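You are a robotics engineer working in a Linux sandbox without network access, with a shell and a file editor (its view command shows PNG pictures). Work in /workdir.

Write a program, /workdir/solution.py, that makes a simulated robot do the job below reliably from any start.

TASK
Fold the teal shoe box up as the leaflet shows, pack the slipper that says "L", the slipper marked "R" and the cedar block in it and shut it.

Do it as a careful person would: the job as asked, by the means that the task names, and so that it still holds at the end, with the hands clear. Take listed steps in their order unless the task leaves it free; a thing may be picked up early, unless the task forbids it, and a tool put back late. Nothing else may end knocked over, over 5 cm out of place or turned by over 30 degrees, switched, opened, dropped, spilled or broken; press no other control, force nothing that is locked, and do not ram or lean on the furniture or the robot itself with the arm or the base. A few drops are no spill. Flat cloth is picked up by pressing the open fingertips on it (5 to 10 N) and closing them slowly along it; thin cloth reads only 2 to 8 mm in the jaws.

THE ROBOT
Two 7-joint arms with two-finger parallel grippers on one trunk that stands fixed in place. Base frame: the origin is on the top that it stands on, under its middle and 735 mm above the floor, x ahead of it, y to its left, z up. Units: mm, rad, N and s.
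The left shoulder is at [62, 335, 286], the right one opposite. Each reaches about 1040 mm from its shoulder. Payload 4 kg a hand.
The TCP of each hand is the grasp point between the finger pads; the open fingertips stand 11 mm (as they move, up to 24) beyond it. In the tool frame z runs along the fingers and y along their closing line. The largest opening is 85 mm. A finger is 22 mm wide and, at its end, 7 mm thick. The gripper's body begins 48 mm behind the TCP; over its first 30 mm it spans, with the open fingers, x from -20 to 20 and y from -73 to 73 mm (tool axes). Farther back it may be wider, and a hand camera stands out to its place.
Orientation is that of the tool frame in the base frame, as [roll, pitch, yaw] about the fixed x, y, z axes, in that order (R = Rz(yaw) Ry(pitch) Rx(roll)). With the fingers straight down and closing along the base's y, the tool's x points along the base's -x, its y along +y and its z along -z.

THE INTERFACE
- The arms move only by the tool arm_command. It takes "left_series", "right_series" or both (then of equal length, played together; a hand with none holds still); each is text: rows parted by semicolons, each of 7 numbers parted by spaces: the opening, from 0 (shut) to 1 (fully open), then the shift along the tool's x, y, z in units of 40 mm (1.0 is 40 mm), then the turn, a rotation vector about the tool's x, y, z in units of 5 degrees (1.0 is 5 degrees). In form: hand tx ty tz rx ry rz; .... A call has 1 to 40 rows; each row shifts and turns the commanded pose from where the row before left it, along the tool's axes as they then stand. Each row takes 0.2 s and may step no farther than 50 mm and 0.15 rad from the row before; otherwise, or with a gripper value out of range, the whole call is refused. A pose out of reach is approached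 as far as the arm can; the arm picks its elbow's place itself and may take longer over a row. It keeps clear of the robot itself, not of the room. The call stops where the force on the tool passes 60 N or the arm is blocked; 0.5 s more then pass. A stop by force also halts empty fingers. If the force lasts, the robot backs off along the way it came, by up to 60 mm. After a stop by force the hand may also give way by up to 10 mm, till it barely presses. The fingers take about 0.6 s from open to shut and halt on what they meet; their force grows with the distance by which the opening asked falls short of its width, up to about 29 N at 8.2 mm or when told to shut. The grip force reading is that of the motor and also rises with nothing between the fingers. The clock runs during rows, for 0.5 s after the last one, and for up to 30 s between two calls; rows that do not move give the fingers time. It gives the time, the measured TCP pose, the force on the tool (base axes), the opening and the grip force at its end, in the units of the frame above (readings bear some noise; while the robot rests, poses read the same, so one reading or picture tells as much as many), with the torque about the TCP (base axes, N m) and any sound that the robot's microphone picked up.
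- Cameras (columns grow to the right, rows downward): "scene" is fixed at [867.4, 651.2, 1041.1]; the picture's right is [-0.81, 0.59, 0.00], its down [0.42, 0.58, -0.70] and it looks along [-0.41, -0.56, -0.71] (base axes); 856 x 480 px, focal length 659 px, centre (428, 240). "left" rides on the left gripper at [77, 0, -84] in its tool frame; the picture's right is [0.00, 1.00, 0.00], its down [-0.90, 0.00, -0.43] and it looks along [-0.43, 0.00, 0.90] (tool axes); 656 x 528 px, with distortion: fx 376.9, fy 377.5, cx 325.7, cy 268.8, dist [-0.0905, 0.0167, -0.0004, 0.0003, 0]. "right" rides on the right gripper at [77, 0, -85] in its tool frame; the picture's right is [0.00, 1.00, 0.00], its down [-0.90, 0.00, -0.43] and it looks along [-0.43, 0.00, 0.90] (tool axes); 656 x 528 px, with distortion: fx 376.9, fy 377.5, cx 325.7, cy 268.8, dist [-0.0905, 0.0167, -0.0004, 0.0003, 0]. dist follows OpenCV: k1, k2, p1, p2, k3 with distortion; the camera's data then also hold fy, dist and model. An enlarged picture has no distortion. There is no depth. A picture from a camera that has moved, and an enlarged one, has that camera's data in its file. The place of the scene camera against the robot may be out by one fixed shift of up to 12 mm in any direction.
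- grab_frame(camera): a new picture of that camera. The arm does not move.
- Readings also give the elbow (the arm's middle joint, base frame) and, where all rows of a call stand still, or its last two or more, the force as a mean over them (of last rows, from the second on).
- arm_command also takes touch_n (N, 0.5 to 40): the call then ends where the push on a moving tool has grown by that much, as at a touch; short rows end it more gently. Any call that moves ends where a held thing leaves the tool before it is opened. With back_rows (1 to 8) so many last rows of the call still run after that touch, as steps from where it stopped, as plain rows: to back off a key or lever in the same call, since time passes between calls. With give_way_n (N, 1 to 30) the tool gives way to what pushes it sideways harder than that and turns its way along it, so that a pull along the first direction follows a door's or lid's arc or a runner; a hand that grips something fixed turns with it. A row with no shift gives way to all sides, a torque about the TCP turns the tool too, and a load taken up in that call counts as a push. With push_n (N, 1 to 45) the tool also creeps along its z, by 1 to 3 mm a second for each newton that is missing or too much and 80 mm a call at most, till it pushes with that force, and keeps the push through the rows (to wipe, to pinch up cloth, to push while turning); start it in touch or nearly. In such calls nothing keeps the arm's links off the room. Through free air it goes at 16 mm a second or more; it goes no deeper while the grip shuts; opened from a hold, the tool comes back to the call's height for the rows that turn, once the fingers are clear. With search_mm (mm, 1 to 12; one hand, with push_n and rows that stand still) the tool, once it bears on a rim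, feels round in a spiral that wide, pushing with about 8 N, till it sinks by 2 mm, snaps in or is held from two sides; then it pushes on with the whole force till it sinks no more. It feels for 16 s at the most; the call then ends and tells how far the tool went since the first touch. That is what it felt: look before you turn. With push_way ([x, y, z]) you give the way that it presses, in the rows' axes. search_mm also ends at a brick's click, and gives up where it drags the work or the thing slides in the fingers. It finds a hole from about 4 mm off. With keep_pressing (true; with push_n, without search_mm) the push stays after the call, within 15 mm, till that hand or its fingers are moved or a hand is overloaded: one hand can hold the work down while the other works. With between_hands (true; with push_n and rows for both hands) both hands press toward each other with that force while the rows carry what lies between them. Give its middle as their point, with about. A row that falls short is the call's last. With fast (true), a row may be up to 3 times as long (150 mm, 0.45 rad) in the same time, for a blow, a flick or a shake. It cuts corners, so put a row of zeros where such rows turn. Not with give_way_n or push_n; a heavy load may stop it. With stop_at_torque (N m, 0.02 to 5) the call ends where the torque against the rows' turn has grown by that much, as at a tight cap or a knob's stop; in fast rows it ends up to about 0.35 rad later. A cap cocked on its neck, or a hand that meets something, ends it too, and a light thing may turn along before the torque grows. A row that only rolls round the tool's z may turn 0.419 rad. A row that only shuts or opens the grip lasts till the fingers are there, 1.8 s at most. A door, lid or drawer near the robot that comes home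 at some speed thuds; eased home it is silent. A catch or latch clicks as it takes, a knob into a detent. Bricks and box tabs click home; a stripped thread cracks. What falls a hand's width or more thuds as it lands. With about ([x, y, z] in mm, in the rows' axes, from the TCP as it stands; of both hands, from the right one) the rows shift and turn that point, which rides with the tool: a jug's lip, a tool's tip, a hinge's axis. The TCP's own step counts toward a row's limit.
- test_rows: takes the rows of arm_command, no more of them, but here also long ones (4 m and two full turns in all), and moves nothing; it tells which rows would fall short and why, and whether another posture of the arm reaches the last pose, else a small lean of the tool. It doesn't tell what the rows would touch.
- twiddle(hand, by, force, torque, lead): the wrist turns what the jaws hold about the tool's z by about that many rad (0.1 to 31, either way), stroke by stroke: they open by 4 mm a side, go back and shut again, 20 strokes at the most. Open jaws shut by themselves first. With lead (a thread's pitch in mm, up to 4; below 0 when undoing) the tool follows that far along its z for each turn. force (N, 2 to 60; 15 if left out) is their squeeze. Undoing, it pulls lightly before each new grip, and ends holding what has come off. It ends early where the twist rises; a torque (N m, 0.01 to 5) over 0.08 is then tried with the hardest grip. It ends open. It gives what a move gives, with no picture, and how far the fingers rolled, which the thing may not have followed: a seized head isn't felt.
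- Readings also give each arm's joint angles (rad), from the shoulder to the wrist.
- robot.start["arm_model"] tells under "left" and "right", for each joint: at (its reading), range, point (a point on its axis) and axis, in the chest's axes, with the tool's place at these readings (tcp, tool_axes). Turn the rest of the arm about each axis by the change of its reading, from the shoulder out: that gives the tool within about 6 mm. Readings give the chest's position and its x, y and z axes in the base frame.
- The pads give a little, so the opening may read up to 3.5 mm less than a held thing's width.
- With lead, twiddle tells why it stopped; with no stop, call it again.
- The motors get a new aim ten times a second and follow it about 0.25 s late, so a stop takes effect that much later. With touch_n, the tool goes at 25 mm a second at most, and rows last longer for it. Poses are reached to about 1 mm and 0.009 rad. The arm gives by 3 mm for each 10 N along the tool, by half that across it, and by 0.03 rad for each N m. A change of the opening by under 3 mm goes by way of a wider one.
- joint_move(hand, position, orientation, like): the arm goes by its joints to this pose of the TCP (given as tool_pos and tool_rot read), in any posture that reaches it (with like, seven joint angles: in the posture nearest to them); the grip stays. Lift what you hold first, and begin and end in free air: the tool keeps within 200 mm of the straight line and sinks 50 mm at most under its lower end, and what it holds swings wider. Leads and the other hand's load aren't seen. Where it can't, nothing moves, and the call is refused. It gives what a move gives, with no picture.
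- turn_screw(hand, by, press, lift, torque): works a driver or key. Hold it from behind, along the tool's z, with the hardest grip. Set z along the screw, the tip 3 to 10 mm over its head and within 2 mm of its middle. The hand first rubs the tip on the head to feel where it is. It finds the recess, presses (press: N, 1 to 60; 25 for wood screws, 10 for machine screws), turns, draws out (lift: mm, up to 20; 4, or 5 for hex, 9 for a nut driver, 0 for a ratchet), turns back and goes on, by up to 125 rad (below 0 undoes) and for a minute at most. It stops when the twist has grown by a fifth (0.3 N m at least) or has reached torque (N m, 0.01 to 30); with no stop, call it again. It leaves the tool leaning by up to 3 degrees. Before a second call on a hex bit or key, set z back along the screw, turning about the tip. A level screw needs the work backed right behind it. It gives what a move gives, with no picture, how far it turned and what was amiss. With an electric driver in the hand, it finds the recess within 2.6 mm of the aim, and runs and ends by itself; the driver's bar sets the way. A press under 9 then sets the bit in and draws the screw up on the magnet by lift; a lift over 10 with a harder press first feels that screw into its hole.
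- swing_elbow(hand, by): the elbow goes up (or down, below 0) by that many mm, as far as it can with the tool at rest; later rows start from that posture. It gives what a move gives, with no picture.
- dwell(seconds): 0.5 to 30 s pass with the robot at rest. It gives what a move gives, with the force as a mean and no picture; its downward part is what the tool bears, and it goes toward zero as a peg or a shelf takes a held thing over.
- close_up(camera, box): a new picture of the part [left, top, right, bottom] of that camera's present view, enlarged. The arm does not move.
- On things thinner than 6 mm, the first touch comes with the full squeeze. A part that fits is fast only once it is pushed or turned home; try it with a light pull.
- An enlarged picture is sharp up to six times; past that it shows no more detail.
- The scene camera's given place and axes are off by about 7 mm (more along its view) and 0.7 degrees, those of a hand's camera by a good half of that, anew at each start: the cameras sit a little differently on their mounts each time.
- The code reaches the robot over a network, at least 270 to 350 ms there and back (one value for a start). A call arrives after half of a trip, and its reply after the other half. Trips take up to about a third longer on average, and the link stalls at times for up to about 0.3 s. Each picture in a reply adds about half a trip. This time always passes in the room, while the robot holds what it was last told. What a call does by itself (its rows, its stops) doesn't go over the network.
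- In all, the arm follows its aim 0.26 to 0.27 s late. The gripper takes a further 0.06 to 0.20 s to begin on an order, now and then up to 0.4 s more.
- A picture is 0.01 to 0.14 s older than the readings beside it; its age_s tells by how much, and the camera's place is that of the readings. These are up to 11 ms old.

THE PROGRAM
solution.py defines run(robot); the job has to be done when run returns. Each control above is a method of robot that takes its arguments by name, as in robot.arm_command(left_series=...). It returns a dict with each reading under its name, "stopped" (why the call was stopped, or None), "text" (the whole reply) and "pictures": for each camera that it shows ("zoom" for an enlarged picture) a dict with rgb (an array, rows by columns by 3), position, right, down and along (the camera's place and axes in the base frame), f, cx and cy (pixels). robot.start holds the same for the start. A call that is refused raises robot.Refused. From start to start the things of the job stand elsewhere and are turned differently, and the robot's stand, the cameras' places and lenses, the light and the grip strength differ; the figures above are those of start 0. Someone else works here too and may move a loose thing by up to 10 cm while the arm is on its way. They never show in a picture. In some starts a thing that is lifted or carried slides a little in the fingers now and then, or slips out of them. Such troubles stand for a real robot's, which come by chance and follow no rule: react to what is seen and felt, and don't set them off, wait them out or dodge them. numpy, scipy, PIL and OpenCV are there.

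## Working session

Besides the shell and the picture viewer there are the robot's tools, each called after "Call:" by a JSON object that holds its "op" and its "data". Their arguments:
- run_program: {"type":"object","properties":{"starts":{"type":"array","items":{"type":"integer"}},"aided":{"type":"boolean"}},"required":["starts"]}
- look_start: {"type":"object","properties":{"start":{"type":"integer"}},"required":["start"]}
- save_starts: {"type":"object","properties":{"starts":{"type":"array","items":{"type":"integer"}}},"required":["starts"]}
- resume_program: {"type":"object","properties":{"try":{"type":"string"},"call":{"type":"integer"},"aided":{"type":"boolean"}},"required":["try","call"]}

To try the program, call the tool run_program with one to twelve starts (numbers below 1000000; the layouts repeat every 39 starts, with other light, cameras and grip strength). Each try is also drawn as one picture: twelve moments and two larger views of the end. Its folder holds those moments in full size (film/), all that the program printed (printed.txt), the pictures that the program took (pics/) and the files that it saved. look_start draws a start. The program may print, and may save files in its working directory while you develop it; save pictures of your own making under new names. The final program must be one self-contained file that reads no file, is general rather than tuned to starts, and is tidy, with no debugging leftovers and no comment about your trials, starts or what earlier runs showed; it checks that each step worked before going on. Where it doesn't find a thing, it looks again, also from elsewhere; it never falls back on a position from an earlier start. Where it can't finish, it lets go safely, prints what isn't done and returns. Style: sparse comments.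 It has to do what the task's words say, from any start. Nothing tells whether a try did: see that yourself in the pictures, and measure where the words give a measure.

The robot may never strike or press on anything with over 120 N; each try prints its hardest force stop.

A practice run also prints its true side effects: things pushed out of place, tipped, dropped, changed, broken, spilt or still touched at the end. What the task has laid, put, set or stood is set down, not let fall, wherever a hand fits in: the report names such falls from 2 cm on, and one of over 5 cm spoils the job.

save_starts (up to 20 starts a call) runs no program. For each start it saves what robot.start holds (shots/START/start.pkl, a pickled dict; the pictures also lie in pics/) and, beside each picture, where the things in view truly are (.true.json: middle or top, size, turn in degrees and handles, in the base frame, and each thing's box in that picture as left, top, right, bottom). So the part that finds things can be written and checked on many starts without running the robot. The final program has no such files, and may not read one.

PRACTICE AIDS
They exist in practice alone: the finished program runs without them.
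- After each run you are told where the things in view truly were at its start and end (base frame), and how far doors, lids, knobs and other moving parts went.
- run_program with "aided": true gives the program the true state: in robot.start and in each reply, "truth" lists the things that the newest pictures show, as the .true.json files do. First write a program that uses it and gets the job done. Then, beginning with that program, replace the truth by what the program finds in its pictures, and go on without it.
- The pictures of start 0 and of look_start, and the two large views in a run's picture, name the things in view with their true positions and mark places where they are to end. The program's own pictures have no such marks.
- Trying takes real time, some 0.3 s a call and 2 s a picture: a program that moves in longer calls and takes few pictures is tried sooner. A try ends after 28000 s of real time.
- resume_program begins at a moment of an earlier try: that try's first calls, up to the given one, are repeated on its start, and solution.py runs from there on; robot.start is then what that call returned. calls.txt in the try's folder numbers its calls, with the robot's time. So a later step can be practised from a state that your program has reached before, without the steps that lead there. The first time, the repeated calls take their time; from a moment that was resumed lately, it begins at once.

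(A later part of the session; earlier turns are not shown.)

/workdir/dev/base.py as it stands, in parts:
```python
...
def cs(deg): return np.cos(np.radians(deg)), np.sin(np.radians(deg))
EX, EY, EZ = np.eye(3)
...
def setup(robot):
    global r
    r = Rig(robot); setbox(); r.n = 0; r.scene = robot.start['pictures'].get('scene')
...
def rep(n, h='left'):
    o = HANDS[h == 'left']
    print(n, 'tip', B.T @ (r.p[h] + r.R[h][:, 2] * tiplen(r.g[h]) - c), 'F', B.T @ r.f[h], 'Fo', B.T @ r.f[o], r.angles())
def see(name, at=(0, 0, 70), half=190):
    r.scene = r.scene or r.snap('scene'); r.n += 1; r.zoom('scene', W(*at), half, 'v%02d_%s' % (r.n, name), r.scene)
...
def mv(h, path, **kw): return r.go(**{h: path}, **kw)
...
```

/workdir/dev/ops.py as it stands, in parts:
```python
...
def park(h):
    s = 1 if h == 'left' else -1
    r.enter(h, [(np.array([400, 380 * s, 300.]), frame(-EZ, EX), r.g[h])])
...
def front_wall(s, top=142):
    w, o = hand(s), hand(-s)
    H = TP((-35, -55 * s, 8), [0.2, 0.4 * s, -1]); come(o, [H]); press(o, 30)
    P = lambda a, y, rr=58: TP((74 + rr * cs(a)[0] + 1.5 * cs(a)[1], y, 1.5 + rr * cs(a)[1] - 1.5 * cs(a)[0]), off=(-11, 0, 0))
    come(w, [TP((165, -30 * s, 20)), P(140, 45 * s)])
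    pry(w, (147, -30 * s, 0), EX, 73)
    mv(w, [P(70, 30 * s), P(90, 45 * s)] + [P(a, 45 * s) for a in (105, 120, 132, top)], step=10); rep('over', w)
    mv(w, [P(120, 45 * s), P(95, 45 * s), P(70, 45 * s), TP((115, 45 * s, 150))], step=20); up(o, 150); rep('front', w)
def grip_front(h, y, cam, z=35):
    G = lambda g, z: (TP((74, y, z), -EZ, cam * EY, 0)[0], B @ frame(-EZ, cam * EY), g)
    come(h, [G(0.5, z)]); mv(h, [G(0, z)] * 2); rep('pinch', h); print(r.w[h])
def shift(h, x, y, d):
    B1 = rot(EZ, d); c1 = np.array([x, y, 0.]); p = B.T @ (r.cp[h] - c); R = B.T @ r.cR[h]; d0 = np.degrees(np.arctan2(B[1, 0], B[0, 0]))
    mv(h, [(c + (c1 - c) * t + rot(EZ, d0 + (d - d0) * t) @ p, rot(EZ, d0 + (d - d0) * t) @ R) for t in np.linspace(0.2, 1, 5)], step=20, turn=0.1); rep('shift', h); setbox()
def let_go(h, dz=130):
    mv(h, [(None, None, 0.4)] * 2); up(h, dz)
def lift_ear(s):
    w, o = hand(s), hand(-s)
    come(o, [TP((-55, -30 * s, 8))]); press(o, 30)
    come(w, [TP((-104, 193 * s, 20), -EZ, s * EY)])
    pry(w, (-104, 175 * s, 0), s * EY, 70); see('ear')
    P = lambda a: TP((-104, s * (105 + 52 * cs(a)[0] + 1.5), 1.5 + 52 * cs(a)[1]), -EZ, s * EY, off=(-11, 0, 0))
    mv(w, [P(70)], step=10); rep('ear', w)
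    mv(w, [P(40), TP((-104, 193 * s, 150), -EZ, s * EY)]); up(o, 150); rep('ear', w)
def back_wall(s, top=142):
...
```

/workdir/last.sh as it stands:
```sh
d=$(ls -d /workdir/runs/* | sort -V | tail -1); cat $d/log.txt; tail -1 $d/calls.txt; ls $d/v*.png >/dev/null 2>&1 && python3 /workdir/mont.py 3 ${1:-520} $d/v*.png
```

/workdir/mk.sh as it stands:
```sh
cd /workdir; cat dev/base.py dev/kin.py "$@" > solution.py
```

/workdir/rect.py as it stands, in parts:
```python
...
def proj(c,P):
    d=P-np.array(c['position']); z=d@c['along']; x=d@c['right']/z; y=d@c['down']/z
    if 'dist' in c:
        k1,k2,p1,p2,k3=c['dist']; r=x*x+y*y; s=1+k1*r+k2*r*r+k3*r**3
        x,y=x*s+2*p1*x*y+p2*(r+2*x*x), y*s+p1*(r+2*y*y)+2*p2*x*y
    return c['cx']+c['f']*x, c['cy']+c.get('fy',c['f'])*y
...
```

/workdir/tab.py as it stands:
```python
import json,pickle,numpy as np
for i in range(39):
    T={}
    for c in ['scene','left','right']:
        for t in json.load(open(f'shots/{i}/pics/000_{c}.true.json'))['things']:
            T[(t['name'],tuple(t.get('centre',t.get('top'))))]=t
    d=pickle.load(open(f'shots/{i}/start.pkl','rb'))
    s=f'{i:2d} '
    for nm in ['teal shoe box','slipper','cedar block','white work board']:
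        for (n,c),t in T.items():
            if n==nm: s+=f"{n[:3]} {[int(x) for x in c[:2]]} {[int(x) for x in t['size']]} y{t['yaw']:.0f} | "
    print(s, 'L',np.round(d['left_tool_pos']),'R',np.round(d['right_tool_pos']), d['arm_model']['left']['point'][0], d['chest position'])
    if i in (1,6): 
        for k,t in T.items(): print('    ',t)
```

```bash
cd /workdir && cat dev/ops.py dev/e6.py && python tab.py && cat rect.py mont.py
```

```text
def hand(s): return 'left' if s > 0 else 'right'
def lean(deg, az):
    c_, s_ = cs(deg); return -np.array([s_ * cs(az)[0], s_ * cs(az)[1], c_])
def above(pose, z): return (np.r_[pose[0][:2], z], pose[1], pose[2])
def park(h):
    s = 1 if h == 'left' else -1
    r.enter(h, [(np.array([400, 380 * s, 300.]), frame(-EZ, EX), r.g[h])])
def come(h, path, z=170):
    r.enter(h, [above(path[0], z)] + path); mv(h, [above(path[0], z)] * 2 + [path[0]], step=25)
def pry(h, edge, n, L, upto=45, force=10):
    n = np.array(n, float); e = np.array(edge, float)
    P = lambda d, z: TP(e + n * d + EZ * z, -EZ, n, 0, (-11, 0, 0))
    mv(h, P(7, 5)); press(h, 3, False, 5); rep('table', h)
    r.cp[h] = r.cp[h].copy()
    mv(h, [(None,)] * 5, push_n=force, push_way=[-1, 0, 0]); rep('push', h)
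    p0 = r.cp[h].copy()
    mv(h, [(None,)] * 1 + [(p0 + B @ (n * L * (cs(a)[0] - 1) + EZ * L * cs(a)[1]),) for a in np.arange(5, upto + 1, 5)], push_n=force, push_way=[-1, 0, 0]); rep('pried', h)
def front_wall(s, top=142):
    w, o = hand(s), hand(-s)
    H = TP((-35, -55 * s, 8), [0.2, 0.4 * s, -1]); come(o, [H]); press(o, 30)
    P = lambda a, y, rr=58: TP((74 + rr * cs(a)[0] + 1.5 * cs(a)[1], y, 1.5 + rr * cs(a)[1] - 1.5 * cs(a)[0]), off=(-11, 0, 0))
    come(w, [TP((165, -30 * s, 20)), P(140, 45 * s)])
    pry(w, (147, -30 * s, 0), EX, 73)
    mv(w, [P(70, 30 * s), P(90, 45 * s)] + [P(a, 45 * s) for a in (105, 120, 132, top)], step=10); rep('over', w)
    mv(w, [P(120, 45 * s), P(95, 45 * s), P(70, 45 * s), TP((115, 45 * s, 150))], step=20); up(o, 150); rep('front', w)
def grip_front(h, y, cam, z=35):
    G = lambda g, z: (TP((74, y, z), -EZ, cam * EY, 0)[0], B @ frame(-EZ, cam * EY), g)
    come(h, [G(0.5, z)]); mv(h, [G(0, z)] * 2); rep('pinch', h); print(r.w[h])
def shift(h, x, y, d):
    B1 = rot(EZ, d); c1 = np.array([x, y, 0.]); p = B.T @ (r.cp[h] - c); R = B.T @ r.cR[h]; d0 = np.degrees(np.arctan2(B[1, 0], B[0, 0]))
    mv(h, [(c + (c1 - c) * t + rot(EZ, d0 + (d - d0) * t) @ p, rot(EZ, d0 + (d - d0) * t) @ R) for t in np.linspace(0.2, 1, 5)], step=20, turn=0.1); rep('shift', h); setbox()
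def let_go(h, dz=130):
    mv(h, [(None, None, 0.4)] * 2); up(h, dz)
def lift_ear(s):
    w, o = hand(s), hand(-s)
    come(o, [TP((-55, -30 * s, 8))]); press(o, 30)
    come(w, [TP((-104, 193 * s, 20), -EZ, s * EY)])
    pry(w, (-104, 175 * s, 0), s * EY, 70); see('ear')
    P = lambda a: TP((-104, s * (105 + 52 * cs(a)[0] + 1.5), 1.5 + 52 * cs(a)[1]), -EZ, s * EY, off=(-11, 0, 0))
    mv(w, [P(70)], step=10); rep('ear', w)
    mv(w, [P(40), TP((-104, 193 * s, 150), -EZ, s * EY)]); up(o, 150); rep('ear', w)
def back_wall(s, top=142):
    w, o = hand(s), hand(-s)
    H = TP((30, -90 * s, 16), lean(48, -90 * s), EX); come(o, [H]); press(o, 35); rep('hold', o)
    zl = lean(56, 90 * s)
    Q = lambda x, y, z: TP((x, y * s, z), zl, EZ)
    def P(a, y=85, rr=52):
        t = 1.5 + 9 * abs(cs(a)[0]) + 9 * cs(a)[1]
        return Q(-74 - rr * cs(a)[0] - t * cs(a)[1], y, 1.5 + rr * cs(a)[1] - t * cs(a)[0])
    path = [Q(-118, 185, 14), Q(-118, 128, 13), Q(-116, 116, 20), P(45, 105), P(55, 95), P(70, 90), P(90), P(105), P(120), P(132), P(top)]
    come(w, path)
    for i, p in enumerate(path[1:]):
        mv(w, p, step=8); rep(i, w)
        if i in (1, 3, 5, 9): see('bk')
    mv(w, [P(120), P(95), P(75), P(60, 110), P(60, 200)], step=15); up(w, 120); up(o, 150); rep('back', w); see('done')
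def run(robot):
    setup(robot); park('left')
    front_wall(1); see('front')
    if r.truth['front wall']['now'] < 60: return
    park('left'); grip_front('right', -45, 1); shift('right', 400, -110, -15); let_go('right')
    lift_ear(1)
    back_wall(1)
 0 tea [363, -275] [216, 148, 3] y98 | sli [315, 255] [152, 64, 34] y-58 | sli [235, 206] [152, 64, 34] y-61 | ced [345, 115] [60, 30, 17] y-145 | whi [298, 192] [180, 270, 8] y-149 |  L [366.  88. 333.] R [ 479. -258.  320.] [60.0, 330.0, -128.3] [-0.0, 0.2, 285.8]
 1 tea [216, 119] [216, 148, 3] y122 | sli [240, 579] [152, 64, 34] y-20 | sli [206, 492] [152, 64, 34] y-23 | ced [349, 487] [60, 30, 17] y-107 | whi [265, 519] [180, 270, 8] y-111 |  L [475. 552. 324.] R [375.  31. 254.] [60.0, 330.0, -128.3] [-0.1, 0.0, 285.8]
     {'name': 'teal shoe box', 'centre': [216.0, 119.0, 2.0], 'size': [216.0, 148.0, 3.0], 'yaw': 122.0, 'tilt': 0, 'foot_top_z': [0.0, 3.0], 'box': [269, -14, 607, 149]}
     {'name': 'slipper', 'centre': [240.0, 579.0, 25.0], 'size': [152.0, 64.0, 34.0], 'yaw': -20.0, 'tilt': 0, 'foot_top_z': [8.0, 42.0]}
     {'name': 'teal shoe box inside', 'top': [213.0, 117.0, 3.0], 'size': [172.0, 121.0], 'yaw': 122.0}
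     {'name': 'slipper', 'centre': [206.0, 492.0, 25.0], 'size': [152.0, 64.0, 34.0], 'yaw': -23.0, 'tilt': 0, 'foot_top_z': [8.0, 42.0]}
     {'name': 'cedar block', 'centre': [349.0, 487.0, 17.0], 'size': [60.0, 30.0, 17.0], 'yaw': -107.0, 'tilt': 0, 'foot_top_z': [8.0, 25.0]}
     {'name': 'teal shoe box left front ear', 'centre': [382.0, 60.0, 2.0], 'handles': [[394.0, 34.0, 2.0]], 'moves': 'turns', 'axis': [-0.85, -0.53, 0.0], 'pivot': [366.0, 90.0, 2.0], 'now': -0.0, 'shut_open': [90.0, 0.0], 'box': [304, 144, 405, 233]}
     {'name': 'teal shoe box left outer wall', 'centre': [293.0, -4.0, 2.0], 'moves': 'turns', 'axis': [-0.85, -0.53, 0.0], 'pivot': [274.0, 27.0, 2.0], 'now': 0.0, 'shut_open': [90.0, 0.0], 'box': [183, -14, 364, 190]}
     {'name': 'teal shoe box left wall top', 'centre': [315.0, -37.0, 2.0], 'moves': 'turns', 'axis': [-0.85, -0.53, 0.0], 'pivot': [313.0, -34.0, 2.0], 'now': 0.0, 'shut_open': [90.0, 0.0], 'box': [181, 34, 292, 189]}
     {'name': 'teal shoe box left inner wall', 'centre': [336.0, -71.0, 2.0], 'handles': [[351.0, -95.0, 2.0]], 'moves': 'turns', 'axis': [-0.85, -0.53, 0.0], 'pivot': [316.0, -40.0, 2.0], 'now': 0.0, 'shut_open': [90.0, 0.0], 'box': [120, 39, 286, 227]}
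     {'name': 'teal shoe box front wall', 'centre': [309.0, 178.0, 2.0], 'moves': 'turns', 'axis': [0.53, -0.85, 0.0], 'pivot': [279.0, 158.0, 2.0], 'now': 0.0, 'shut_open': [90.0, 0.0], 'box': [365, -10, 625, 213]}
     {'name': 'teal shoe box left back ear', 'centre': [198.0, -57.0, 2.0], 'handles': [[216.0, -78.0, 2.0]], 'moves': 'turns', 'axis': [-0.85, -0.53, 0.0], 'pivot': [178.0, -29.0, 2.0], 'now': 0.0, 'shut_open': [90.0, 0.0], 'box': [169, -13, 240, 22]}
     {'name': 'teal shoe box back wall', 'centre': [122.0, 60.0, 2.0], 'moves': 'turns', 'axis': [-0.53, 0.85, 0.0], 'pivot': [154.0, 80.0, 2.0], 'now': -0.0, 'shut_open': [90.0, 0.0]}
     {'name': 'white work board', 'centre': [265.0, 519.0, 4.0], 'size': [180.0, 270.0, 8.0], 'yaw': -111.0, 'tilt': 0, 'foot_top_z': [0.0, 8.0]}
     {'name': 'teal shoe box right front ear', 'centre': [235.0, 295.0, 2.0], 'handles': [[216.0, 316.0, 2.0]], 'moves': 'turns', 'axis': [0.85, 0.53, 0.0], 'pivot': [254.0, 267.0, 2.0], 'now': -0.0, 'shut_open': [90.0, 0.0], 'box': [596, -4, 664, 86]}
     {'name': 'teal shoe box left lid wing', 'centre': [96.0, -104.0, 2.0], 'handles': [[97.0, -136.0, 2.0]], 'moves': 'turns', 'axis': [-0.85, -0.53, 0.0], 'pivot': [83.0, -79.0, 2.0], 'now': 0.0, 'shut_open': [90.0, 0.0]}
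     {'name': 'teal shoe box right outer wall', 'centre': [139.0, 242.0, 2.0], 'moves': 'turns', 'axis': [0.85, 0.53, 0.0], 'pivot': [158.0, 211.0, 2.0], 'now': 0.0, 'shut_open': [90.0, 0.0]}
 2 tea [270, 136] [216, 148, 3] y84 | sli [215, 577] [152, 64, 34] y-160 | sli [184, 666] [152, 64, 34] y-163 | ced [72, 577] [60, 30, 17] y113 | whi [157, 607] [180, 270, 8] y109 |  L [ 65. 802. 275.] R [376.  12. 266.] [60.0, 330.0, -128.3] [0.1, 0.1, 285.9]
 3 tea [355, -311] [216, 148, 3] y89 | sli [284, 202] [152, 64, 34] y93 | sli [378, 205] [152, 64, 34] y90 | ced [326, 338] [60, 30, 17] y6 | whi [329, 248] [180, 270, 8] y2 |  L [434. 152. 332.] R [ 426. -174.  335.] [60.0, 330.0, -128.3] [0.2, -0.1, 285.7]
 4 tea [256, 116] [216, 148, 3] y109 | sli [267, 625] [152, 64, 34] y-74 | sli [177, 601] [152, 64, 34] y-77 | ced [257, 483] [60, 30, 17] y-161 | whi [234, 570] [180, 270, 8] y-165 |  L [169. 663. 329.] R [372.  60. 330.] [60.0, 330.0, -128.3] [-0.0, 0.2, 286.0]
 5 tea [336, 134] [216, 148, 3] y119 | sli [321, 599] [152, 64, 34] y-111 | sli [235, 634] [152, 64, 34] y-114 | ced [227, 492] [60, 30, 17] y162 |  L [495. 599. 248.] R [370.  66. 234.] [60.0, 330.0, -128.3] [0.1, -0.1, 285.8]
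 6 tea [340, 126] [216, 148, 3] y91 | sli [228, 494] [152, 64, 34] y135 | sli [295, 559] [152, 64, 34] y132 | ced [168, 624] [60, 30, 17] y48 | whi [230, 559] [180, 270, 8] y44 |  L [434. 614. 270.] R [375.  34. 304.] [60.0, 330.0, -128.3] [-0.1, 0.0, 285.6]
     {'name': 'teal shoe box', 'centre': [340.0, 126.0, 2.0], 'size': [216.0, 148.0, 3.0], 'yaw': 91.0, 'tilt': 0, 'foot_top_z': [0.0, 3.0], 'box': [304, 51, 545, 216]}
     {'name': 'slipper', 'centre': [228.0, 494.0, 25.0], 'size': [152.0, 64.0, 34.0], 'yaw': 135.0, 'tilt': 0, 'foot_top_z': [8.0, 42.0]}
     {'name': 'teal shoe box inside', 'top': [336.0, 126.0, 3.0], 'size': [172.0, 121.0], 'yaw': 91.0}
     {'name': 'slipper', 'centre': [295.0, 559.0, 25.0], 'size': [152.0, 64.0, 34.0], 'yaw': 132.0, 'tilt': 0, 'foot_top_z': [8.0, 42.0]}
     {'name': 'cedar block', 'centre': [168.0, 624.0, 17.0], 'size': [60.0, 30.0, 17.0], 'yaw': 48.0, 'tilt': 0, 'foot_top_z': [8.0, 25.0]}
     {'name': 'teal shoe box left outer wall', 'centre': [343.0, -19.0, 2.0], 'moves': 'turns', 'axis': [-1.0, -0.02, 0.0], 'pivot': [342.0, 18.0, 2.0], 'now': 0.0, 'shut_open': [90.0, 0.0], 'box': [220, 55, 310, 217]}
     {'name': 'teal shoe box left front ear', 'centre': [452.0, -10.0, 2.0], 'handles': [[449.0, -38.0, 2.0]], 'moves': 'turns', 'axis': [-1.0, -0.02, 0.0], 'pivot': [453.0, 24.0, 2.0], 'now': -0.0, 'shut_open': [90.0, 0.0], 'box': [247, 216, 315, 274]}
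     {'name': 'teal shoe box left wall top', 'centre': [344.0, -59.0, 2.0], 'moves': 'turns', 'axis': [-1.0, -0.02, 0.0], 'pivot': [344.0, -55.0, 2.0], 'now': 0.0, 'shut_open': [90.0, 0.0], 'box': [214, 62, 241, 213]}
     {'name': 'teal shoe box front wall', 'centre': [450.0, 129.0, 2.0], 'moves': 'turns', 'axis': [0.02, -1.0, 0.0], 'pivot': [414.0, 128.0, 2.0], 'now': 0.0, 'shut_open': [90.0, 0.0], 'box': [312, 211, 510, 276]}
     {'name': 'teal shoe box left inner wall', 'centre': [345.0, -98.0, 2.0], 'handles': [[346.0, -126.0, 2.0]], 'moves': 'turns', 'axis': [-1.0, -0.02, 0.0], 'pivot': [344.0, -62.0, 2.0], 'now': 0.0, 'shut_open': [90.0, 0.0], 'box': [138, 63, 236, 214]}
     {'name': 'teal shoe box left back ear', 'centre': [234.0, -15.0, 2.0], 'handles': [[238.0, -43.0, 2.0]], 'moves': 'turns', 'axis': [-1.0, -0.02, 0.0], 'pivot': [231.0, 19.0, 2.0], 'now': 0.0, 'shut_open': [90.0, 0.0], 'box': [222, -15, 309, 56]}
     {'name': 'white work board', 'centre': [230.0, 559.0, 4.0], 'size': [180.0, 270.0, 8.0], 'yaw': 44.0, 'tilt': 0, 'foot_top_z': [0.0, 8.0]}
     {'name': 'teal shoe box back wall', 'centre': [229.0, 123.0, 2.0], 'moves': 'turns', 'axis': [-0.02, 1.0, 0.0], 'pivot': [266.0, 124.0, 2.0], 'now': -0.0, 'shut_open': [90.0, 0.0], 'box': [305, -15, 550, 63]}
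     {'name': 'teal shoe box right outer wall', 'centre': [336.0, 271.0, 2.0], 'moves': 'turns', 'axis': [1.0, 0.02, 0.0], 'pivot': [337.0, 234.0, 2.0], 'now': 0.0, 'shut_open': [90.0, 0.0], 'box': [508, 53, 621, 215]}
     {'name': 'teal shoe box right front ear', 'centre': [446.0, 267.0, 2.0], 'handles': [[441.0, 295.0, 2.0]], 'moves': 'turns', 'axis': [1.0, 0.02, 0.0], 'pivot': [448.0, 234.0, 2.0], 'now': 0.0, 'shut_open': [90.0, 0.0], 'box': [498, 213, 570, 271]}
     {'name': 'teal shoe box right inner wall', 'centre': [334.0, 350.0, 2.0], 'handles': [[334.0, 378.0, 2.0]], 'moves': 'turns', 'axis': [1.0, 0.02, 0.0], 'pivot': [335.0, 314.0, 2.0], 'now': 0.0, 'shut_open': [90.0, 0.0], 'box': [578, 61, 669, 211]}
 7 tea [371, -261] [216, 148, 3] y97 | sli [265, 204] [152, 64, 34] y31 | sli [312, 123] [152, 64, 34] y28 | ced [405, 231] [60, 30, 17] y-56 | whi [327, 186] [180, 270, 8] y-60 |  L [427. 171. 268.] R [ 488. -239.  247.] [60.0, 330.0, -128.3] [0.2, -0.0, 285.8]
 8 tea [299, -83] [216, 148, 3] y81 | sli [334, 324] [152, 64, 34] y178 | sli [339, 418] [152, 64, 34] y175 | ced [201, 378] [60, 30, 17] y91 | whi [291, 373] [180, 270, 8] y87 |  L [459. 545. 245.] R [373.  45. 300.] [60.0, 330.0, -128.3] [-0.1, -0.0, 285.8]
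 9 tea [295, -249] [216, 148, 3] y119 | sli [278, 313] [152, 64, 34] y-27 | sli [235, 230] [152, 64, 34] y-30 | ced [376, 209] [60, 30, 17] y-114 | whi [296, 251] [180, 270, 8] y-118 |  L [424. 178. 275.] R [ 506. -197.  242.] [60.0, 330.0, -128.3] [-0.1, 0.0, 285.8]
10 tea [273, -207] [216, 148, 3] y71 | sli [258, 275] [152, 64, 34] y-21 | sli [223, 189] [152, 64, 34] y-24 | ced [366, 181] [60, 30, 17] y-108 | whi [282, 215] [180, 270, 8] y-112 |  L [433. 156. 300.] R [ 484. -248.  335.] [60.0, 330.0, -128.3] [-0.0, -0.1, 285.8]
11 tea [313, -247] [216, 148, 3] y72 | sli [253, 327] [152, 64, 34] y5 | sli [259, 234] [152, 64, 34] y2 | ced [391, 290] [60, 30, 17] y-82 | whi [301, 284] [180, 270, 8] y-86 |  L [460. 289. 238.] R [ 432. -159.  254.] [60.0, 330.0, -128.3] [-0.0, 0.1, 285.8]
12 tea [318, -258] [216, 148, 3] y99 | sli [271, 266] [152, 64, 34] y17 | sli [297, 176] [152, 64, 34] y14 | ced [413, 259] [60, 30, 17] y-70 | whi [327, 234] [180, 270, 8] y-74 |  L [442. 125. 244.] R [ 494. -228.  271.] [60.0, 330.0, -128.3] [-0.0, 0.0, 285.7]
13 tea [281, -198] [216, 148, 3] y141 | sli [271, 176] [152, 64, 34] y110 | sli [360, 206] [152, 64, 34] y107 | ced [272, 319] [60, 30, 17] y23 | whi [301, 233] [180, 270, 8] y19 |  L [402. 224. 340.] R [ 444. -119.  264.] [60.0, 330.0, -128.3] [0.1, 0.2, 285.9]
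14 tea [280, -57] [216, 148, 3] y103 | sli [218, 381] [152, 64, 34] y21 | sli [250, 293] [152, 64, 34] y18 | ced [361, 383] [60, 30, 17] y-66 |  L [478. 544. 329.] R [374.  36. 233.] [60.0, 330.0, -128.3] [0.0, 0.0, 285.7]
15 tea [305, -294] [216, 148, 3] y77 | sli [303, 270] [152, 64, 34] y-39 | sli [242, 199] [152, 64, 34] y-42 | ced [375, 147] [60, 30, 17] y-126 | whi [307, 205] [180, 270, 8] y-130 |  L [450.  95. 291.] R [ 471. -271.  335.] [60.0, 330.0, -128.3] [-0.0, -0.0, 285.9]
16 tea [365, -222] [216, 148, 3] y110 | sli [254, 200] [152, 64, 34] y54 | sli [329, 144] [152, 64, 34] y51 | ced [373, 280] [60, 30, 17] y-33 | whi [319, 208] [180, 270, 8] y-37 |  L [436. 144. 286.] R [ 429. -165.  269.] [60.0, 330.0, -128.3] [0.1, 0.1, 285.6]
17 tea [198, 70] [216, 148, 3] y101 | sli [126, 545] [152, 64, 34] y67 | sli [211, 507] [152, 64, 34] y64 | ced [223, 649] [60, 30, 17] y-20 | whi [187, 567] [180, 270, 8] y-24 |  L [ 62. 677. 343.] R [376.  20. 295.] [60.0, 330.0, -128.3] [-0.1, 0.0, 285.7]
18 tea [227, -268] [216, 148, 3] y101 | sli [346, 289] [152, 64, 34] y-107 | sli [257, 318] [152, 64, 34] y-110 | ced [260, 176] [60, 30, 17] y166 | whi [288, 261] [180, 270, 8] y162 |  L [441. 129. 324.] R [ 427. -171.  308.] [60.0, 330.0, -128.3] [-0.1, 0.0, 285.6]
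19 tea [294, -143] [216, 148, 3] y85 | sli [245, 256] [152, 64, 34] y109 | sli [335, 284] [152, 64, 34] y106 | whi [276, 313] [180, 270, 8] y18 |  L [458. 428. 241.] R [460. -15. 239.] [60.0, 330.0, -128.3] [0.1, 0.0, 285.8]
20 tea [246, -138] [216, 148, 3] y109 | sli [306, 341] [152, 64, 34] y-71 | sli [217, 312] [152, 64, 34] y-74 | ced [304, 198] [60, 30, 17] y-158 | whi [276, 284] [180, 270, 8] y-162 |  L [450. 304. 279.] R [372. -53. 329.] [60.0, 330.0, -128.3] [-0.0, 0.0, 285.8]
21 tea [267, -248] [216, 148, 3] y121 | sli [234, 179] [152, 64, 34] y80 | sli [326, 161] [152, 64, 34] y77 | ced [306, 302] [60, 30, 17] y-7 | whi [289, 214] [180, 270, 8] y-11 |  L [440. 134. 340.] R [ 474. -267.  283.] [60.0, 330.0, -128.3] [-0.1, 0.0, 285.8]
22 tea [258, 83] [216, 148, 3] y110 | sli [151, 548] [152, 64, 34] y-167 | sli [131, 640] [152, 64, 34] y-170 | ced [9, 566] [60, 30, 17] y106 | whi [97, 585] [180, 270, 8] y102 |  L [ 62. 676. 320.] R [376.   2. 331.] [60.0, 330.0, -128.3] [0.1, -0.1, 285.8]
23 tea [279, 217] [216, 148, 3] y87 | sli [204, 615] [152, 64, 34] y13 | sli [223, 523] [152, 64, 34] y10 | ced [346, 597] [60, 30, 17] y-74 | whi [258, 578] [180, 270, 8] y-78 |  L [401. 606. 234.] R [452.  85. 266.] [60.0, 330.0, -128.3] [-0.0, 0.0, 285.6]
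24 tea [286, 60] [216, 148, 3] y70 | sli [219, 488] [152, 64, 34] y116 | sli [303, 528] [152, 64, 34] y113 | whi [242, 548] [180, 270, 8] y25 |  L [432. 454. 337.] R [376.  20. 306.] [60.0, 330.0, -128.3] [-0.1, 0.2, 285.7]
25 tea [325, 164] [216, 148, 3] y91 | sli [237, 649] [152, 64, 34] y-97 | sli [145, 662] [152, 64, 34] y-100 | ced [172, 522] [60, 30, 17] y176 | whi [185, 611] [180, 270, 8] y172 |  L [ 65. 801. 249.] R [374.  44. 269.] [60.0, 330.0, -128.3] [0.1, 0.2, 285.9]
26 tea [326, 125] [216, 148, 3] y74 | sli [237, 583] [152, 64, 34] y-148 | sli [189, 663] [152, 64, 34] y-151 | ced [97, 554] [60, 30, 17] y125 | whi [174, 600] [180, 270, 8] y121 |  L [ 62. 677. 325.] R [371.  64. 252.] [60.0, 330.0, -128.3] [0.1, -0.2, 286.0]
27 tea [326, -142] [216, 148, 3] y84 | sli [327, 270] [152, 64, 34] y174 | sli [339, 363] [152, 64, 34] y171 | ced [199, 333] [60, 30, 17] y87 | whi [288, 322] [180, 270, 8] y83 |  L [543. 393. 255.] R [376. -17. 264.] [60.0, 330.0, -128.3] [0.0, 0.2, 285.9]
28 tea [294, -246] [216, 148, 3] y75 | sli [279, 242] [152, 64, 34] y55 | sli [355, 186] [152, 64, 34] y52 | ced [397, 323] [60, 30, 17] y-32 | whi [344, 250] [180, 270, 8] y-36 |  L [494. 226. 248.] R [ 428. -168.  325.] [60.0, 330.0, -128.3] [-0.1, -0.0, 285.8]
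29 tea [319, -151] [216, 148, 3] y100 | sli [201, 277] [152, 64, 34] y72 | sli [289, 246] [152, 64, 34] y69 | ced [290, 389] [60, 30, 17] y-15 | whi [260, 304] [180, 270, 8] y-19 |  L [546. 520. 239.] R [375. -31. 339.] [60.0, 330.0, -128.3] [0.1, -0.1, 285.9]
30 tea [354, -176] [216, 148, 3] y118 | sli [421, 284] [152, 64, 34] y-88 | sli [327, 283] [152, 64, 34] y-91 | ced [376, 149] [60, 30, 17] y-175 | whi [375, 239] [180, 270, 8] y-179 |  L [496. 319. 248.] R [ 431. -160.  269.] [60.0, 330.0, -128.3] [-0.0, -0.0, 285.8]
31 tea [377, -202] [216, 148, 3] y76 | sli [192, 148] [152, 64, 34] y82 | sli [284, 134] [152, 64, 34] y79 | ced [258, 274] [60, 30, 17] y-5 | whi [245, 185] [180, 270, 8] y-9 |  L [424. 179. 337.] R [ 479. -258.  341.] [60.0, 330.0, -128.3] [-0.0, 0.1, 285.8]
32 tea [300, 171] [216, 148, 3] y91 | sli [180, 558] [152, 64, 34] y16 | sli [204, 468] [152, 64, 34] y13 | ced [322, 548] [60, 30, 17] y-71 | whi [235, 524] [180, 270, 8] y-75 |  L [422. 543. 260.] R [376.  17. 235.] [60.0, 330.0, -128.3] [0.1, 0.0, 285.8]
33 tea [270, 160] [216, 148, 3] y104 | sli [219, 648] [152, 64, 34] y-73 | sli [129, 623] [152, 64, 34] y-76 | ced [211, 505] [60, 30, 17] y-160 | whi [186, 592] [180, 270, 8] y-164 |  L [ 62. 676. 327.] R [374.  37. 264.] [60.0, 330.0, -128.3] [-0.1, 0.1, 285.8]
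34 tea [331, -258] [216, 148, 3] y118 | sli [351, 246] [152, 64, 34] y-85 | sli [258, 240] [152, 64, 34] y-88 | ced [313, 108] [60, 30, 17] y-172 | whi [308, 198] [180, 270, 8] y-176 |  L [443. 123. 330.] R [ 486. -243.  254.] [60.0, 330.0, -128.3] [-0.0, 0.0, 285.7]
35 tea [329, -294] [216, 148, 3] y69 | sli [355, 163] [152, 64, 34] y-146 | sli [303, 241] [152, 64, 34] y-149 | ced [216, 128] [60, 30, 17] y127 | whi [291, 177] [180, 270, 8] y123 |  L [538.  76. 319.] R [ 463. -284.  330.] [60.0, 330.0, -128.3] [-0.0, 0.1, 285.9]
36 tea [154, 124] [216, 148, 3] y-80 | sli [285, -304] [152, 64, 34] y-80 | sli [193, -318] [152, 64, 34] y-83 | ced [259, -445] [60, 30, 17] y-167 | whi [246, -356] [180, 270, 8] y-171 |  L [452. -82. 277.] R [ 487. -574.  246.] [60.0, 330.0, -128.3] [0.0, 0.2, 286.1]
37 tea [321, -252] [216, 148, 3] y114 | sli [267, 330] [152, 64, 34] y14 | sli [288, 239] [152, 64, 34] y11 | ced [409, 315] [60, 30, 17] y-73 | whi [322, 294] [180, 270, 8] y-77 |  L [462. 287. 298.] R [ 496. -223.  241.] [60.0, 330.0, -128.3] [0.1, 0.1, 285.8]
38 tea [231, 126] [216, 148, 3] y70 | sli [189, 602] [152, 64, 34] y-16 | sli [162, 512] [152, 64, 34] y-19 | ced [304, 517] [60, 30, 17] y-103 | whi [218, 544] [180, 270, 8] y-107 |  L [208. 782. 239.] R [450.  91. 261.] [60.0, 330.0, -128.3] [-0.1, -0.2, 285.8]
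import json,cv2,numpy as np,sys
def proj(c,P):
    d=P-np.array(c['position']); z=d@c['along']; x=d@c['right']/z; y=d@c['down']/z
    if 'dist' in c:
        k1,k2,p1,p2,k3=c['dist']; r=x*x+y*y; s=1+k1*r+k2*r*r+k3*r**3
        x,y=x*s+2*p1*x*y+p2*(r+2*x*x), y*s+p1*(r+2*y*y)+2*p2*x*y
    return c['cx']+c['f']*x, c['cy']+c.get('fy',c['f'])*y
def rect(f,ctr,yaw,X=(-380,170),Y=(-280,280),k=2,z=3):
    c=json.load(open(f+'.json')); im=cv2.imread(f+'.png')
    xs,ys=np.meshgrid(np.arange(*X,1/k),np.arange(*Y,1/k),indexing='ij'); a=np.radians(yaw-90)
    P=np.stack([ctr[0]+xs*np.cos(a)-ys*np.sin(a),ctr[1]+xs*np.sin(a)+ys*np.cos(a),xs*0+z],-1)
    u,v=proj(c,P); o=cv2.remap(im,np.float32(u-.5),np.float32(v-.5),cv2.INTER_CUBIC)
    o=cv2.convertScaleAbs(o,alpha=1.5)
    for x in range(-400,400,20):
        for y in range(-400,400,20):
            cv2.circle(o,(int((y-Y[0])*k),int((x-X[0])*k)),2 if x%100==0 and y%100==0 else 0,(0,0,255),-1)
    return o
if __name__=='__main__':
    o=rect('runs/004_start6/pics/002_right',(340,126),91.3)
    cv2.imwrite('/tmp/m.png',o)
    for f,ctr,yaw in [('runs/004_start6/pics/002_right',(340,126),91.3),('runs/004_start6/pics/009_right',(340,126),91.3),('shots/14/pics/000_scene',(280,-57),103)]:
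        o=rect(f,ctr,yaw).astype(float); o=cv2.medianBlur(o.astype(np.float32),5)
        m=((o[...,1]-o[...,2])/(o.sum(2)+1)>0.07).astype(np.uint8)
        c=max(cv2.findContours(m,0,1)[0],key=cv2.contourArea)
        print([(float(p[1]/2-380),float(p[0]/2-280)) for p in cv2.approxPolyDP(c,2.5,True)[:,0]])
import sys,cv2,numpy as np,glob,os
cols=int(sys.argv[1]); w=int(sys.argv[2]); fs=sys.argv[3:]
ims=[cv2.imread(f) for f in fs]
ims=[cv2.resize(i,(w,int(w*i.shape[0]/i.shape[1])),interpolation=cv2.INTER_AREA) for i in ims]
h=max(i.shape[0] for i in ims)
ims=[np.pad(i,((0,h-i.shape[0]),(0,0),(0,0))) for i in ims]
for i,f in zip(ims,fs): cv2.putText(i,os.path.basename(f)[:-4],(4,18),0,0.6,(0,0,255),2)
while len(ims)%cols: ims.append(ims[0]*0)
cv2.imwrite('/tmp/m.png',np.vstack([np.hstack(ims[i:i+cols]) for i in range(0,len(ims),cols)]))
```

View /workdir/start0/pics/000_scene.png

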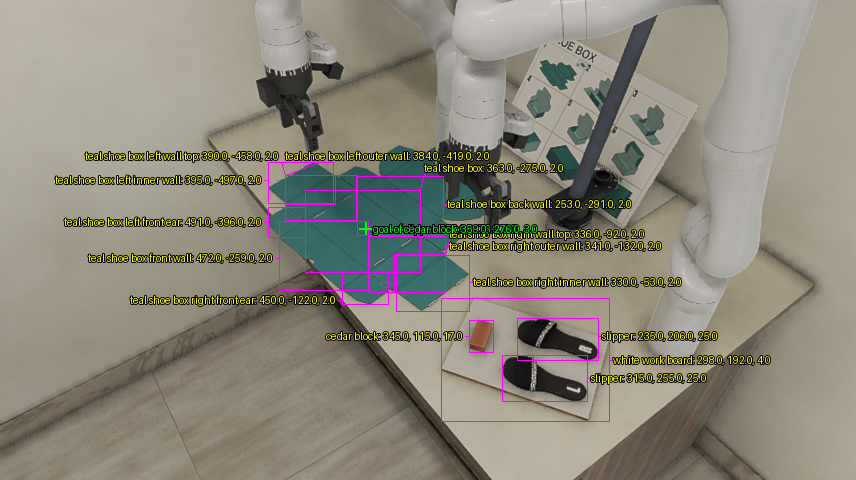

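```bash
cd /workdir && cat > dev/e6.py <<'E'
def run(robot):
    setup(robot); park('right'); park('left')
    front_wall(-1); see('front')
    if r.truth['front wall']['now'] < 60: return
    park('left'); grip_front('right', -45, 1); shift('right', 400, -110, -15); let_go('right')
    lift_ear(1)
    back_wall(1)
E
sh mk.sh dev/ops.py dev/e6.py
```

```text
(no output)
```

Call:
{"op": "run_program", "data": {"starts": [14], "aided": true}}

```text
start 14: the program ran to its end; ended at 52 s after 15 calls; force stops 0; side effects: none; picture: runs/013_start14/film.png
truly, at the start (base frame, mm): teal shoe box middle [280.0, -57.0, 2.0], turned 103.0 degrees; slipper middle [218.0, 381.0, 25.0], turned 21.0 degrees; teal shoe box inside top [276.0, -58.0, 3.0], turned 103.0 degrees; slipper middle [250.0, 293.0, 25.0], turned 18.0 degrees; cedar block middle [361.0, 383.0, 17.0], turned -66.0 degrees; teal shoe box right front ear middle [356.0, 103.0, 2.0], turned to -0.0 degrees (shut 90.0, open 0.0); teal shoe box front wall middle [388.0, -32.0, 2.0], turned to 0.0 degrees (shut 90.0, open 0.0); teal shoe box right outer wall middle [248.0, 84.0, 2.0], turned to 0.0 degrees (shut 90.0, open 0.0); teal shoe box right wall top middle [239.0, 123.0, 2.0], turned to 0.0 degrees (shut 90.0, open 0.0); teal shoe box right inner wall middle [230.0, 162.0, 2.0], turned to 0.0 degrees (shut 90.0, open 0.0); teal shoe box left front ear middle [418.0, -168.0, 2.0], turned to -0.0 degrees (shut 90.0, open 0.0); teal shoe box right back ear middle [143.0, 54.0, 2.0], turned to 0.0 degrees (shut 90.0, open 0.0); teal shoe box back wall middle [172.0, -82.0, 2.0], turned to -0.0 degrees (shut 90.0, open 0.0); teal shoe box left outer wall middle [313.0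, -198.0, 2.0], turned to 0.0 degrees (shut 90.0, open 0.0); teal shoe box left wall top middle [322.0, -237.0, 2.0], turned to 0.0 degrees (shut 90.0, open 0.0); teal shoe box left back ear middle [205.0, -217.0, 2.0], turned to 0.0 degrees (shut 90.0, open 0.0)
truly, at the end (base frame, mm): teal shoe box middle [280.0, -58.0, 2.0], turned 103.0 degrees; slipper middle [218.0, 381.0, 25.0], turned 21.0 degrees; teal shoe box inside top [276.0, -59.0, 3.0], turned 103.0 degrees; slipper middle [250.0, 293.0, 25.0], turned 18.0 degrees; cedar block middle [361.0, 383.0, 17.0], turned -66.0 degrees; teal shoe box front wall middle [387.0, -34.0, 4.0], turned to 4.4 degrees (shut 90.0, open 0.0); teal shoe box right outer wall middle [248.0, 84.0, 2.0], turned to 0.0 degrees (shut 90.0, open 0.0); teal shoe box back wall middle [172.0, -82.0, 2.0], turned to -0.0 degrees (shut 90.0, open 0.0); teal shoe box right back ear middle [143.0, 54.0, 2.0], turned to 0.0 degrees (shut 90.0, open 0.0); teal shoe box left front ear middle [416.0, -170.0, 4.0], turned to -0.0 degrees (shut 90.0, open 0.0); teal shoe box right wall top middle [239.0, 123.0, 2.0], turned to -0.0 degrees (shut 90.0, open 0.0); teal shoe box right front ear middle [356.0, 101.0, 4.0], turned to 0.0 degrees (shut 90.0, open 0.0); teal shoe box right inner wall middle [231.0, 161.0, 2.0], turned to -0.0 degrees (shut 90.0, open 0.0); teal shoe box left outer wall middle [311.0, -199.0, 2.0], turned to 0.0 degrees (shut 90.0, open 0.0); teal shoe box lid middle [65.0, -106.0, 2.0], turned to 0.0 degrees (shut 90.0, open 0.0); teal shoe box right lid wing middle [37.0, 16.0, 2.0], turned to 0.0 degrees (shut 90.0, open 0.0)
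truly, parts that move: teal shoe box right front ear turns from 90 (shut) to 0 (open) degrees: -0 at the start, -0 to -0 on the way, 0 at the end; teal shoe box front wall turns from 90 (shut) to 0 (open) degrees: 0 at the start, 0 to 4.4 on the way, 4.4 at the end; teal shoe box right outer wall turns from 90 (shut) to 0 (open) degrees: 0 at the start, 0 to 0 on the way, 0 at the end; teal shoe box right wall top turns from 90 (shut) to 0 (open) degrees: 0 at the start, 0 to 0 on the way, -0 at the end; teal shoe box right inner wall turns from 90 (shut) to 0 (open) degrees: 0 at the start, 0 to 0 on the way, -0 at the end; teal shoe box left front ear turns from 90 (shut) to 0 (open) degrees: -0 at the start, -0 to -0 on the way, -0 at the end; teal shoe box right back ear turns from 90 (shut) to 0 (open) degrees: 0 at the start, 0 to 0 on the way, 0 at the end; teal shoe box back wall turns from 90 (shut) to 0 (open) degrees: -0 at the start, -0 to -0 on the way, -0 at the end
```

```bash
cd /workdir && sh last.sh
```

```text
enter left margin 0.01 [ 1.1  0.1 -0.1  2.3  0.5  0.3 -2. ]
table tip [165.2  30.4  -0.8] F [-0.9 -0.6  2.7] Fo [ 0.3  6.1 29.6] box [280, -57, 2] y103 t0 
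push tip [158.2  30.8  -0.3] F [ 9.8 -0.1 -0.3] Fo [ 0.2  5.9 28.6] box [280, -57, 2] y103 t0 
pried tip [125.5  31.2  49.7] F [-0.4  0.3 -0.3] Fo [-1.8  4.7 28.3] box [280, -58, 2] y103 t0 fw=4
over tip [ 39.6 -45.   37.4] F [-0.7 -1.   0. ] Fo [-1.6  5.7 29.1] box [280, -58, 2] y103 t0 fw=4
front tip [115.4 -44.8 150.9] F [0.7 0.1 0.9] Fo [ 0.5 -0.1 -0.9] box [280, -58, 2] y103 t0 fw=4
15 51.9 s close_up
```

```bash
cd /workdir && cat runs/013_start14/calls.txt && cat > dev/e7.py <<'E'
def run(robot):
    setup(robot); h='right'; n=EX; L=73
    p0 = r.cp[h].copy(); a0=0
    for a in (1,2,3,5,7,9,12,15,18,21,24,28,32,36,40):
        d=B @ (n * L * (cs(a)[0] - cs(a0)[0]) + EZ * L * (cs(a)[1]-cs(a0)[1])); a0=a
        mv(h, [(r.cp[h]+d,)], push_n=10, push_way=[-1, 0, 0], keep_pressing=True); rep(a, h)
E
sh mk.sh dev/ops.py dev/e7.py
```

```text
1 7.1 s joint_move
2 15.5 s joint_move
3 22.7 s joint_move
4 25.8 s arm_command
5 27.6 s arm_command
6 30.8 s joint_move
7 34.1 s arm_command
8 35.2 s arm_command
9 37.1 s arm_command
10 39.0 s arm_command
11 42.0 s arm_command
12 46.4 s arm_command
13 49.5 s arm_command
14 51.6 s arm_command
15 51.9 s close_up
```

Call:
{"op": "resume_program", "data": {"try": "013_start14", "call": 10, "aided": true}}

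```text
start 14: the program ran to its end; ended at 56 s after 15 calls; force stops 0; side effects: sandal box is still touched; sandal box front is still touched; picture: runs/014_start14/film.png
truly, at the start (base frame, mm): teal shoe box middle [280.0, -57.0, 2.0], turned 103.0 degrees; slipper middle [218.0, 381.0, 25.0], turned 21.0 degrees; teal shoe box inside top [276.0, -58.0, 3.0], turned 103.0 degrees; slipper middle [250.0, 293.0, 25.0], turned 18.0 degrees; cedar block middle [361.0, 383.0, 17.0], turned -66.0 degrees; teal shoe box right front ear middle [356.0, 103.0, 2.0], turned to -0.0 degrees (shut 90.0, open 0.0); teal shoe box front wall middle [388.0, -32.0, 2.0], turned to 0.0 degrees (shut 90.0, open 0.0); teal shoe box right outer wall middle [248.0, 84.0, 2.0], turned to 0.0 degrees (shut 90.0, open 0.0); teal shoe box right wall top middle [239.0, 123.0, 2.0], turned to 0.0 degrees (shut 90.0, open 0.0); teal shoe box right inner wall middle [230.0, 162.0, 2.0], turned to 0.0 degrees (shut 90.0, open 0.0); teal shoe box left front ear middle [418.0, -168.0, 2.0], turned to -0.0 degrees (shut 90.0, open 0.0); teal shoe box right back ear middle [143.0, 54.0, 2.0], turned to 0.0 degrees (shut 90.0, open 0.0); teal shoe box back wall middle [172.0, -82.0, 2.0], turned to -0.0 degrees (shut 90.0, open 0.0); teal shoe box left outer wall middle [313.0, -198.0, 2.0], turned to 0.0 degrees (shut 90.0, open 0.0); teal shoe box left wall top middle [322.0, -237.0, 2.0], turned to 0.0 degrees (shut 90.0, open 0.0); teal shoe box left back ear middle [205.0, -217.0, 2.0], turned to 0.0 degrees (shut 90.0, open 0.0)
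truly, at the end (base frame, mm): teal shoe box middle [279.0, -58.0, 2.0], turned 103.0 degrees; slipper middle [218.0, 381.0, 25.0], turned 21.0 degrees; teal shoe box inside top [275.0, -59.0, 3.0], turned 103.0 degrees; slipper middle [250.0, 293.0, 25.0], turned 18.0 degrees; cedar block middle [361.0, 383.0, 17.0], turned -66.0 degrees; teal shoe box front wall middle [378.0, -36.0, 25.0], turned to 40.6 degrees (shut 90.0, open 0.0); teal shoe box right outer wall middle [248.0, 83.0, 2.0], turned to 0.0 degrees (shut 90.0, open 0.0); teal shoe box back wall middle [171.0, -82.0, 2.0], turned to 0.0 degrees (shut 90.0, open 0.0); teal shoe box right back ear middle [142.0, 53.0, 2.0], turned to 0.0 degrees (shut 90.0, open 0.0); teal shoe box right front ear middle [347.0, 99.0, 24.0], turned to 0.0 degrees (shut 90.0, open 0.0); teal shoe box right wall top middle [239.0, 122.0, 2.0], turned to -0.0 degrees (shut 90.0, open 0.0); teal shoe box right inner wall middle [230.0, 161.0, 2.0], turned to -0.0 degrees (shut 90.0, open 0.0); teal shoe box left front ear middle [408.0, -172.0, 24.0], turned to -0.0 degrees (shut 90.0, open 0.0); teal shoe box lid middle [65.0, -106.0, 2.0], turned to -0.0 degrees (shut 90.0, open 0.0); teal shoe box right lid wing middle [36.0, 15.0, 2.0], turned to 0.0 degrees (shut 90.0, open 0.0); teal shoe box left outer wall middle [311.0, -200.0, 2.0], turned to 0.0 degrees (shut 90.0, open 0.0)
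truly, parts that move: teal shoe box right front ear turns from 90 (shut) to 0 (open) degrees: -0 at the start, -0 to -0 on the way, 0 at the end; teal shoe box front wall turns from 90 (shut) to 0 (open) degrees: 0 at the start, 0 to 40.6 on the way, 40.6 at the end; teal shoe box right outer wall turns from 90 (shut) to 0 (open) degrees: 0 at the start, 0 to 0 on the way, 0 at the end; teal shoe box right wall top turns from 90 (shut) to 0 (open) degrees: 0 at the start, 0 to 0 on the way, -0 at the end; teal shoe box right inner wall turns from 90 (shut) to 0 (open) degrees: 0 at the start, 0 to 0 on the way, -0 at the end; teal shoe box left front ear turns from 90 (shut) to 0 (open) degrees: -0 at the start, -0 to -0 on the way, -0 at the end; teal shoe box right back ear turns from 90 (shut) to 0 (open) degrees: 0 at the start, 0 to 0 on the way, 0 at the end; teal shoe box back wall turns from 90 (shut) to 0 (open) degrees: -0 at the start, -0 to -0 on the way, 0 at the end
```

```bash
cd /workdir && sh last.sh
```

```text
1 tip [158.1  30.9   0.7] F [ 9.9 -0.2 -1.5] Fo [-0.3  5.3 29.7] box [280, -57, 2] y103 t0 fw=1
2 tip [158.   30.3   2.2] F [10.4  0.4 -0.6] Fo [-0.7  5.  28.4] box [280, -57, 2] y103 t0 fw=2
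3 tip [157.9  30.1   2.6] F [ 8.8  0.1 -1.6] Fo [ 0.2  4.4 29.7] box [280, -58, 2] y103 t0 fw=2
5 tip [157.7  30.    5.1] F [11.  -1.8 -1.3] Fo [-0.9  5.1 29.3] box [280, -58, 2] y103 t0 fw=4
7 tip [157.4  29.9   7.3] F [ 9.5 -1.7 -0.7] Fo [-0.5  4.8 27.6] box [280, -58, 2] y103 t0 fw=6
9 tip [156.8  30.1   9.7] F [ 8.7 -0.9 -1.2] Fo [-1.3  4.  29.3] box [280, -58, 2] y103 t0 fw=8
12 tip [156.2  30.   14. ] F [ 9.7 -0.6 -1.4] Fo [-1.4  4.8 29.6] box [280, -58, 2] y103 t0 fw=12
15 tip [155.5  29.8  17.2] F [ 9.9 -1.2 -1.1] Fo [-1.9  4.4 28.9] box [280, -58, 2] y103 t0 fw=14
18 tip [154.2  29.5  21.3] F [11.  -0.2 -1.1] Fo [-2.1  4.2 29. ] box [280, -58, 2] y103 t0 fw=17
21 tip [153.1  29.4  24.6] F [10.7 -1.  -1.1] Fo [-1.4  5.  29.4] box [279, -58, 2] y103 t0 fw=20
24 tip [151.6  29.5  28.9] F [ 8.2 -1.6  0.1] Fo [-2.   4.8 28.1] box [279, -58, 2] y103 t0 fw=24
28 tip [149.3  29.6  33.3] F [ 8.8 -0.3  0.3] Fo [-0.4  5.1 28.5] box [279, -58, 2] y103 t0 fw=27
32 tip [146.4  29.6  38.3] F [ 8.3 -1.6  2.5] Fo [-2.4  3.7 28.8] box [279, -58, 2] y103 t0 fw=32
36 tip [143.7  29.6  42.7] F [ 8.2 -1.8  1.6] Fo [-0.8  4.2 29.2] box [279, -58, 2] y103 t0 fw=36
40 tip [140.4  29.8  47.3] F [ 8.2 -2.6  2.9] Fo [-1.9  4.6 28.4] box [279, -58, 2] y103 t0 fw=40
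25 55.4 s arm_command
```

```bash
cd /workdir
cat > top.py <<'E'
import json,cv2,numpy as np,sys
from rect import proj
ims=[]
for s in map(int,sys.argv[1:]):
    f=f'shots/{s}/pics/000_scene'; c=json.load(open(f+'.json')); im=cv2.imread(f+'.png')
    k=5
    xs,ys=np.meshgrid(np.arange(-50,700,k),np.arange(-950,950,k),indexing='ij')
    u,v=proj(c,np.stack([xs,ys,xs*0],-1)); o=cv2.remap(im,np.float32(u),np.float32(v),cv2.INTER_AREA)
    for x in range(0,700,100):
        for y in range(-900,950,100): cv2.circle(o,((y+950)//k,(x+50)//k),1 if x%500==0 or y%500==0 else 0,(0,0,255),-1)
    cv2.putText(o,str(s),(3,14),0,.5,(0,255,255),2); ims.append(o)
while len(ims)%5: ims.append(ims[0]*0)
cv2.imwrite('/tmp/m.png',np.vstack([np.hstack(ims[i:i+5]) for i in range(0,len(ims),5)]))
E
python top.py $(seq 0 38)
```

```text
(no output)
```

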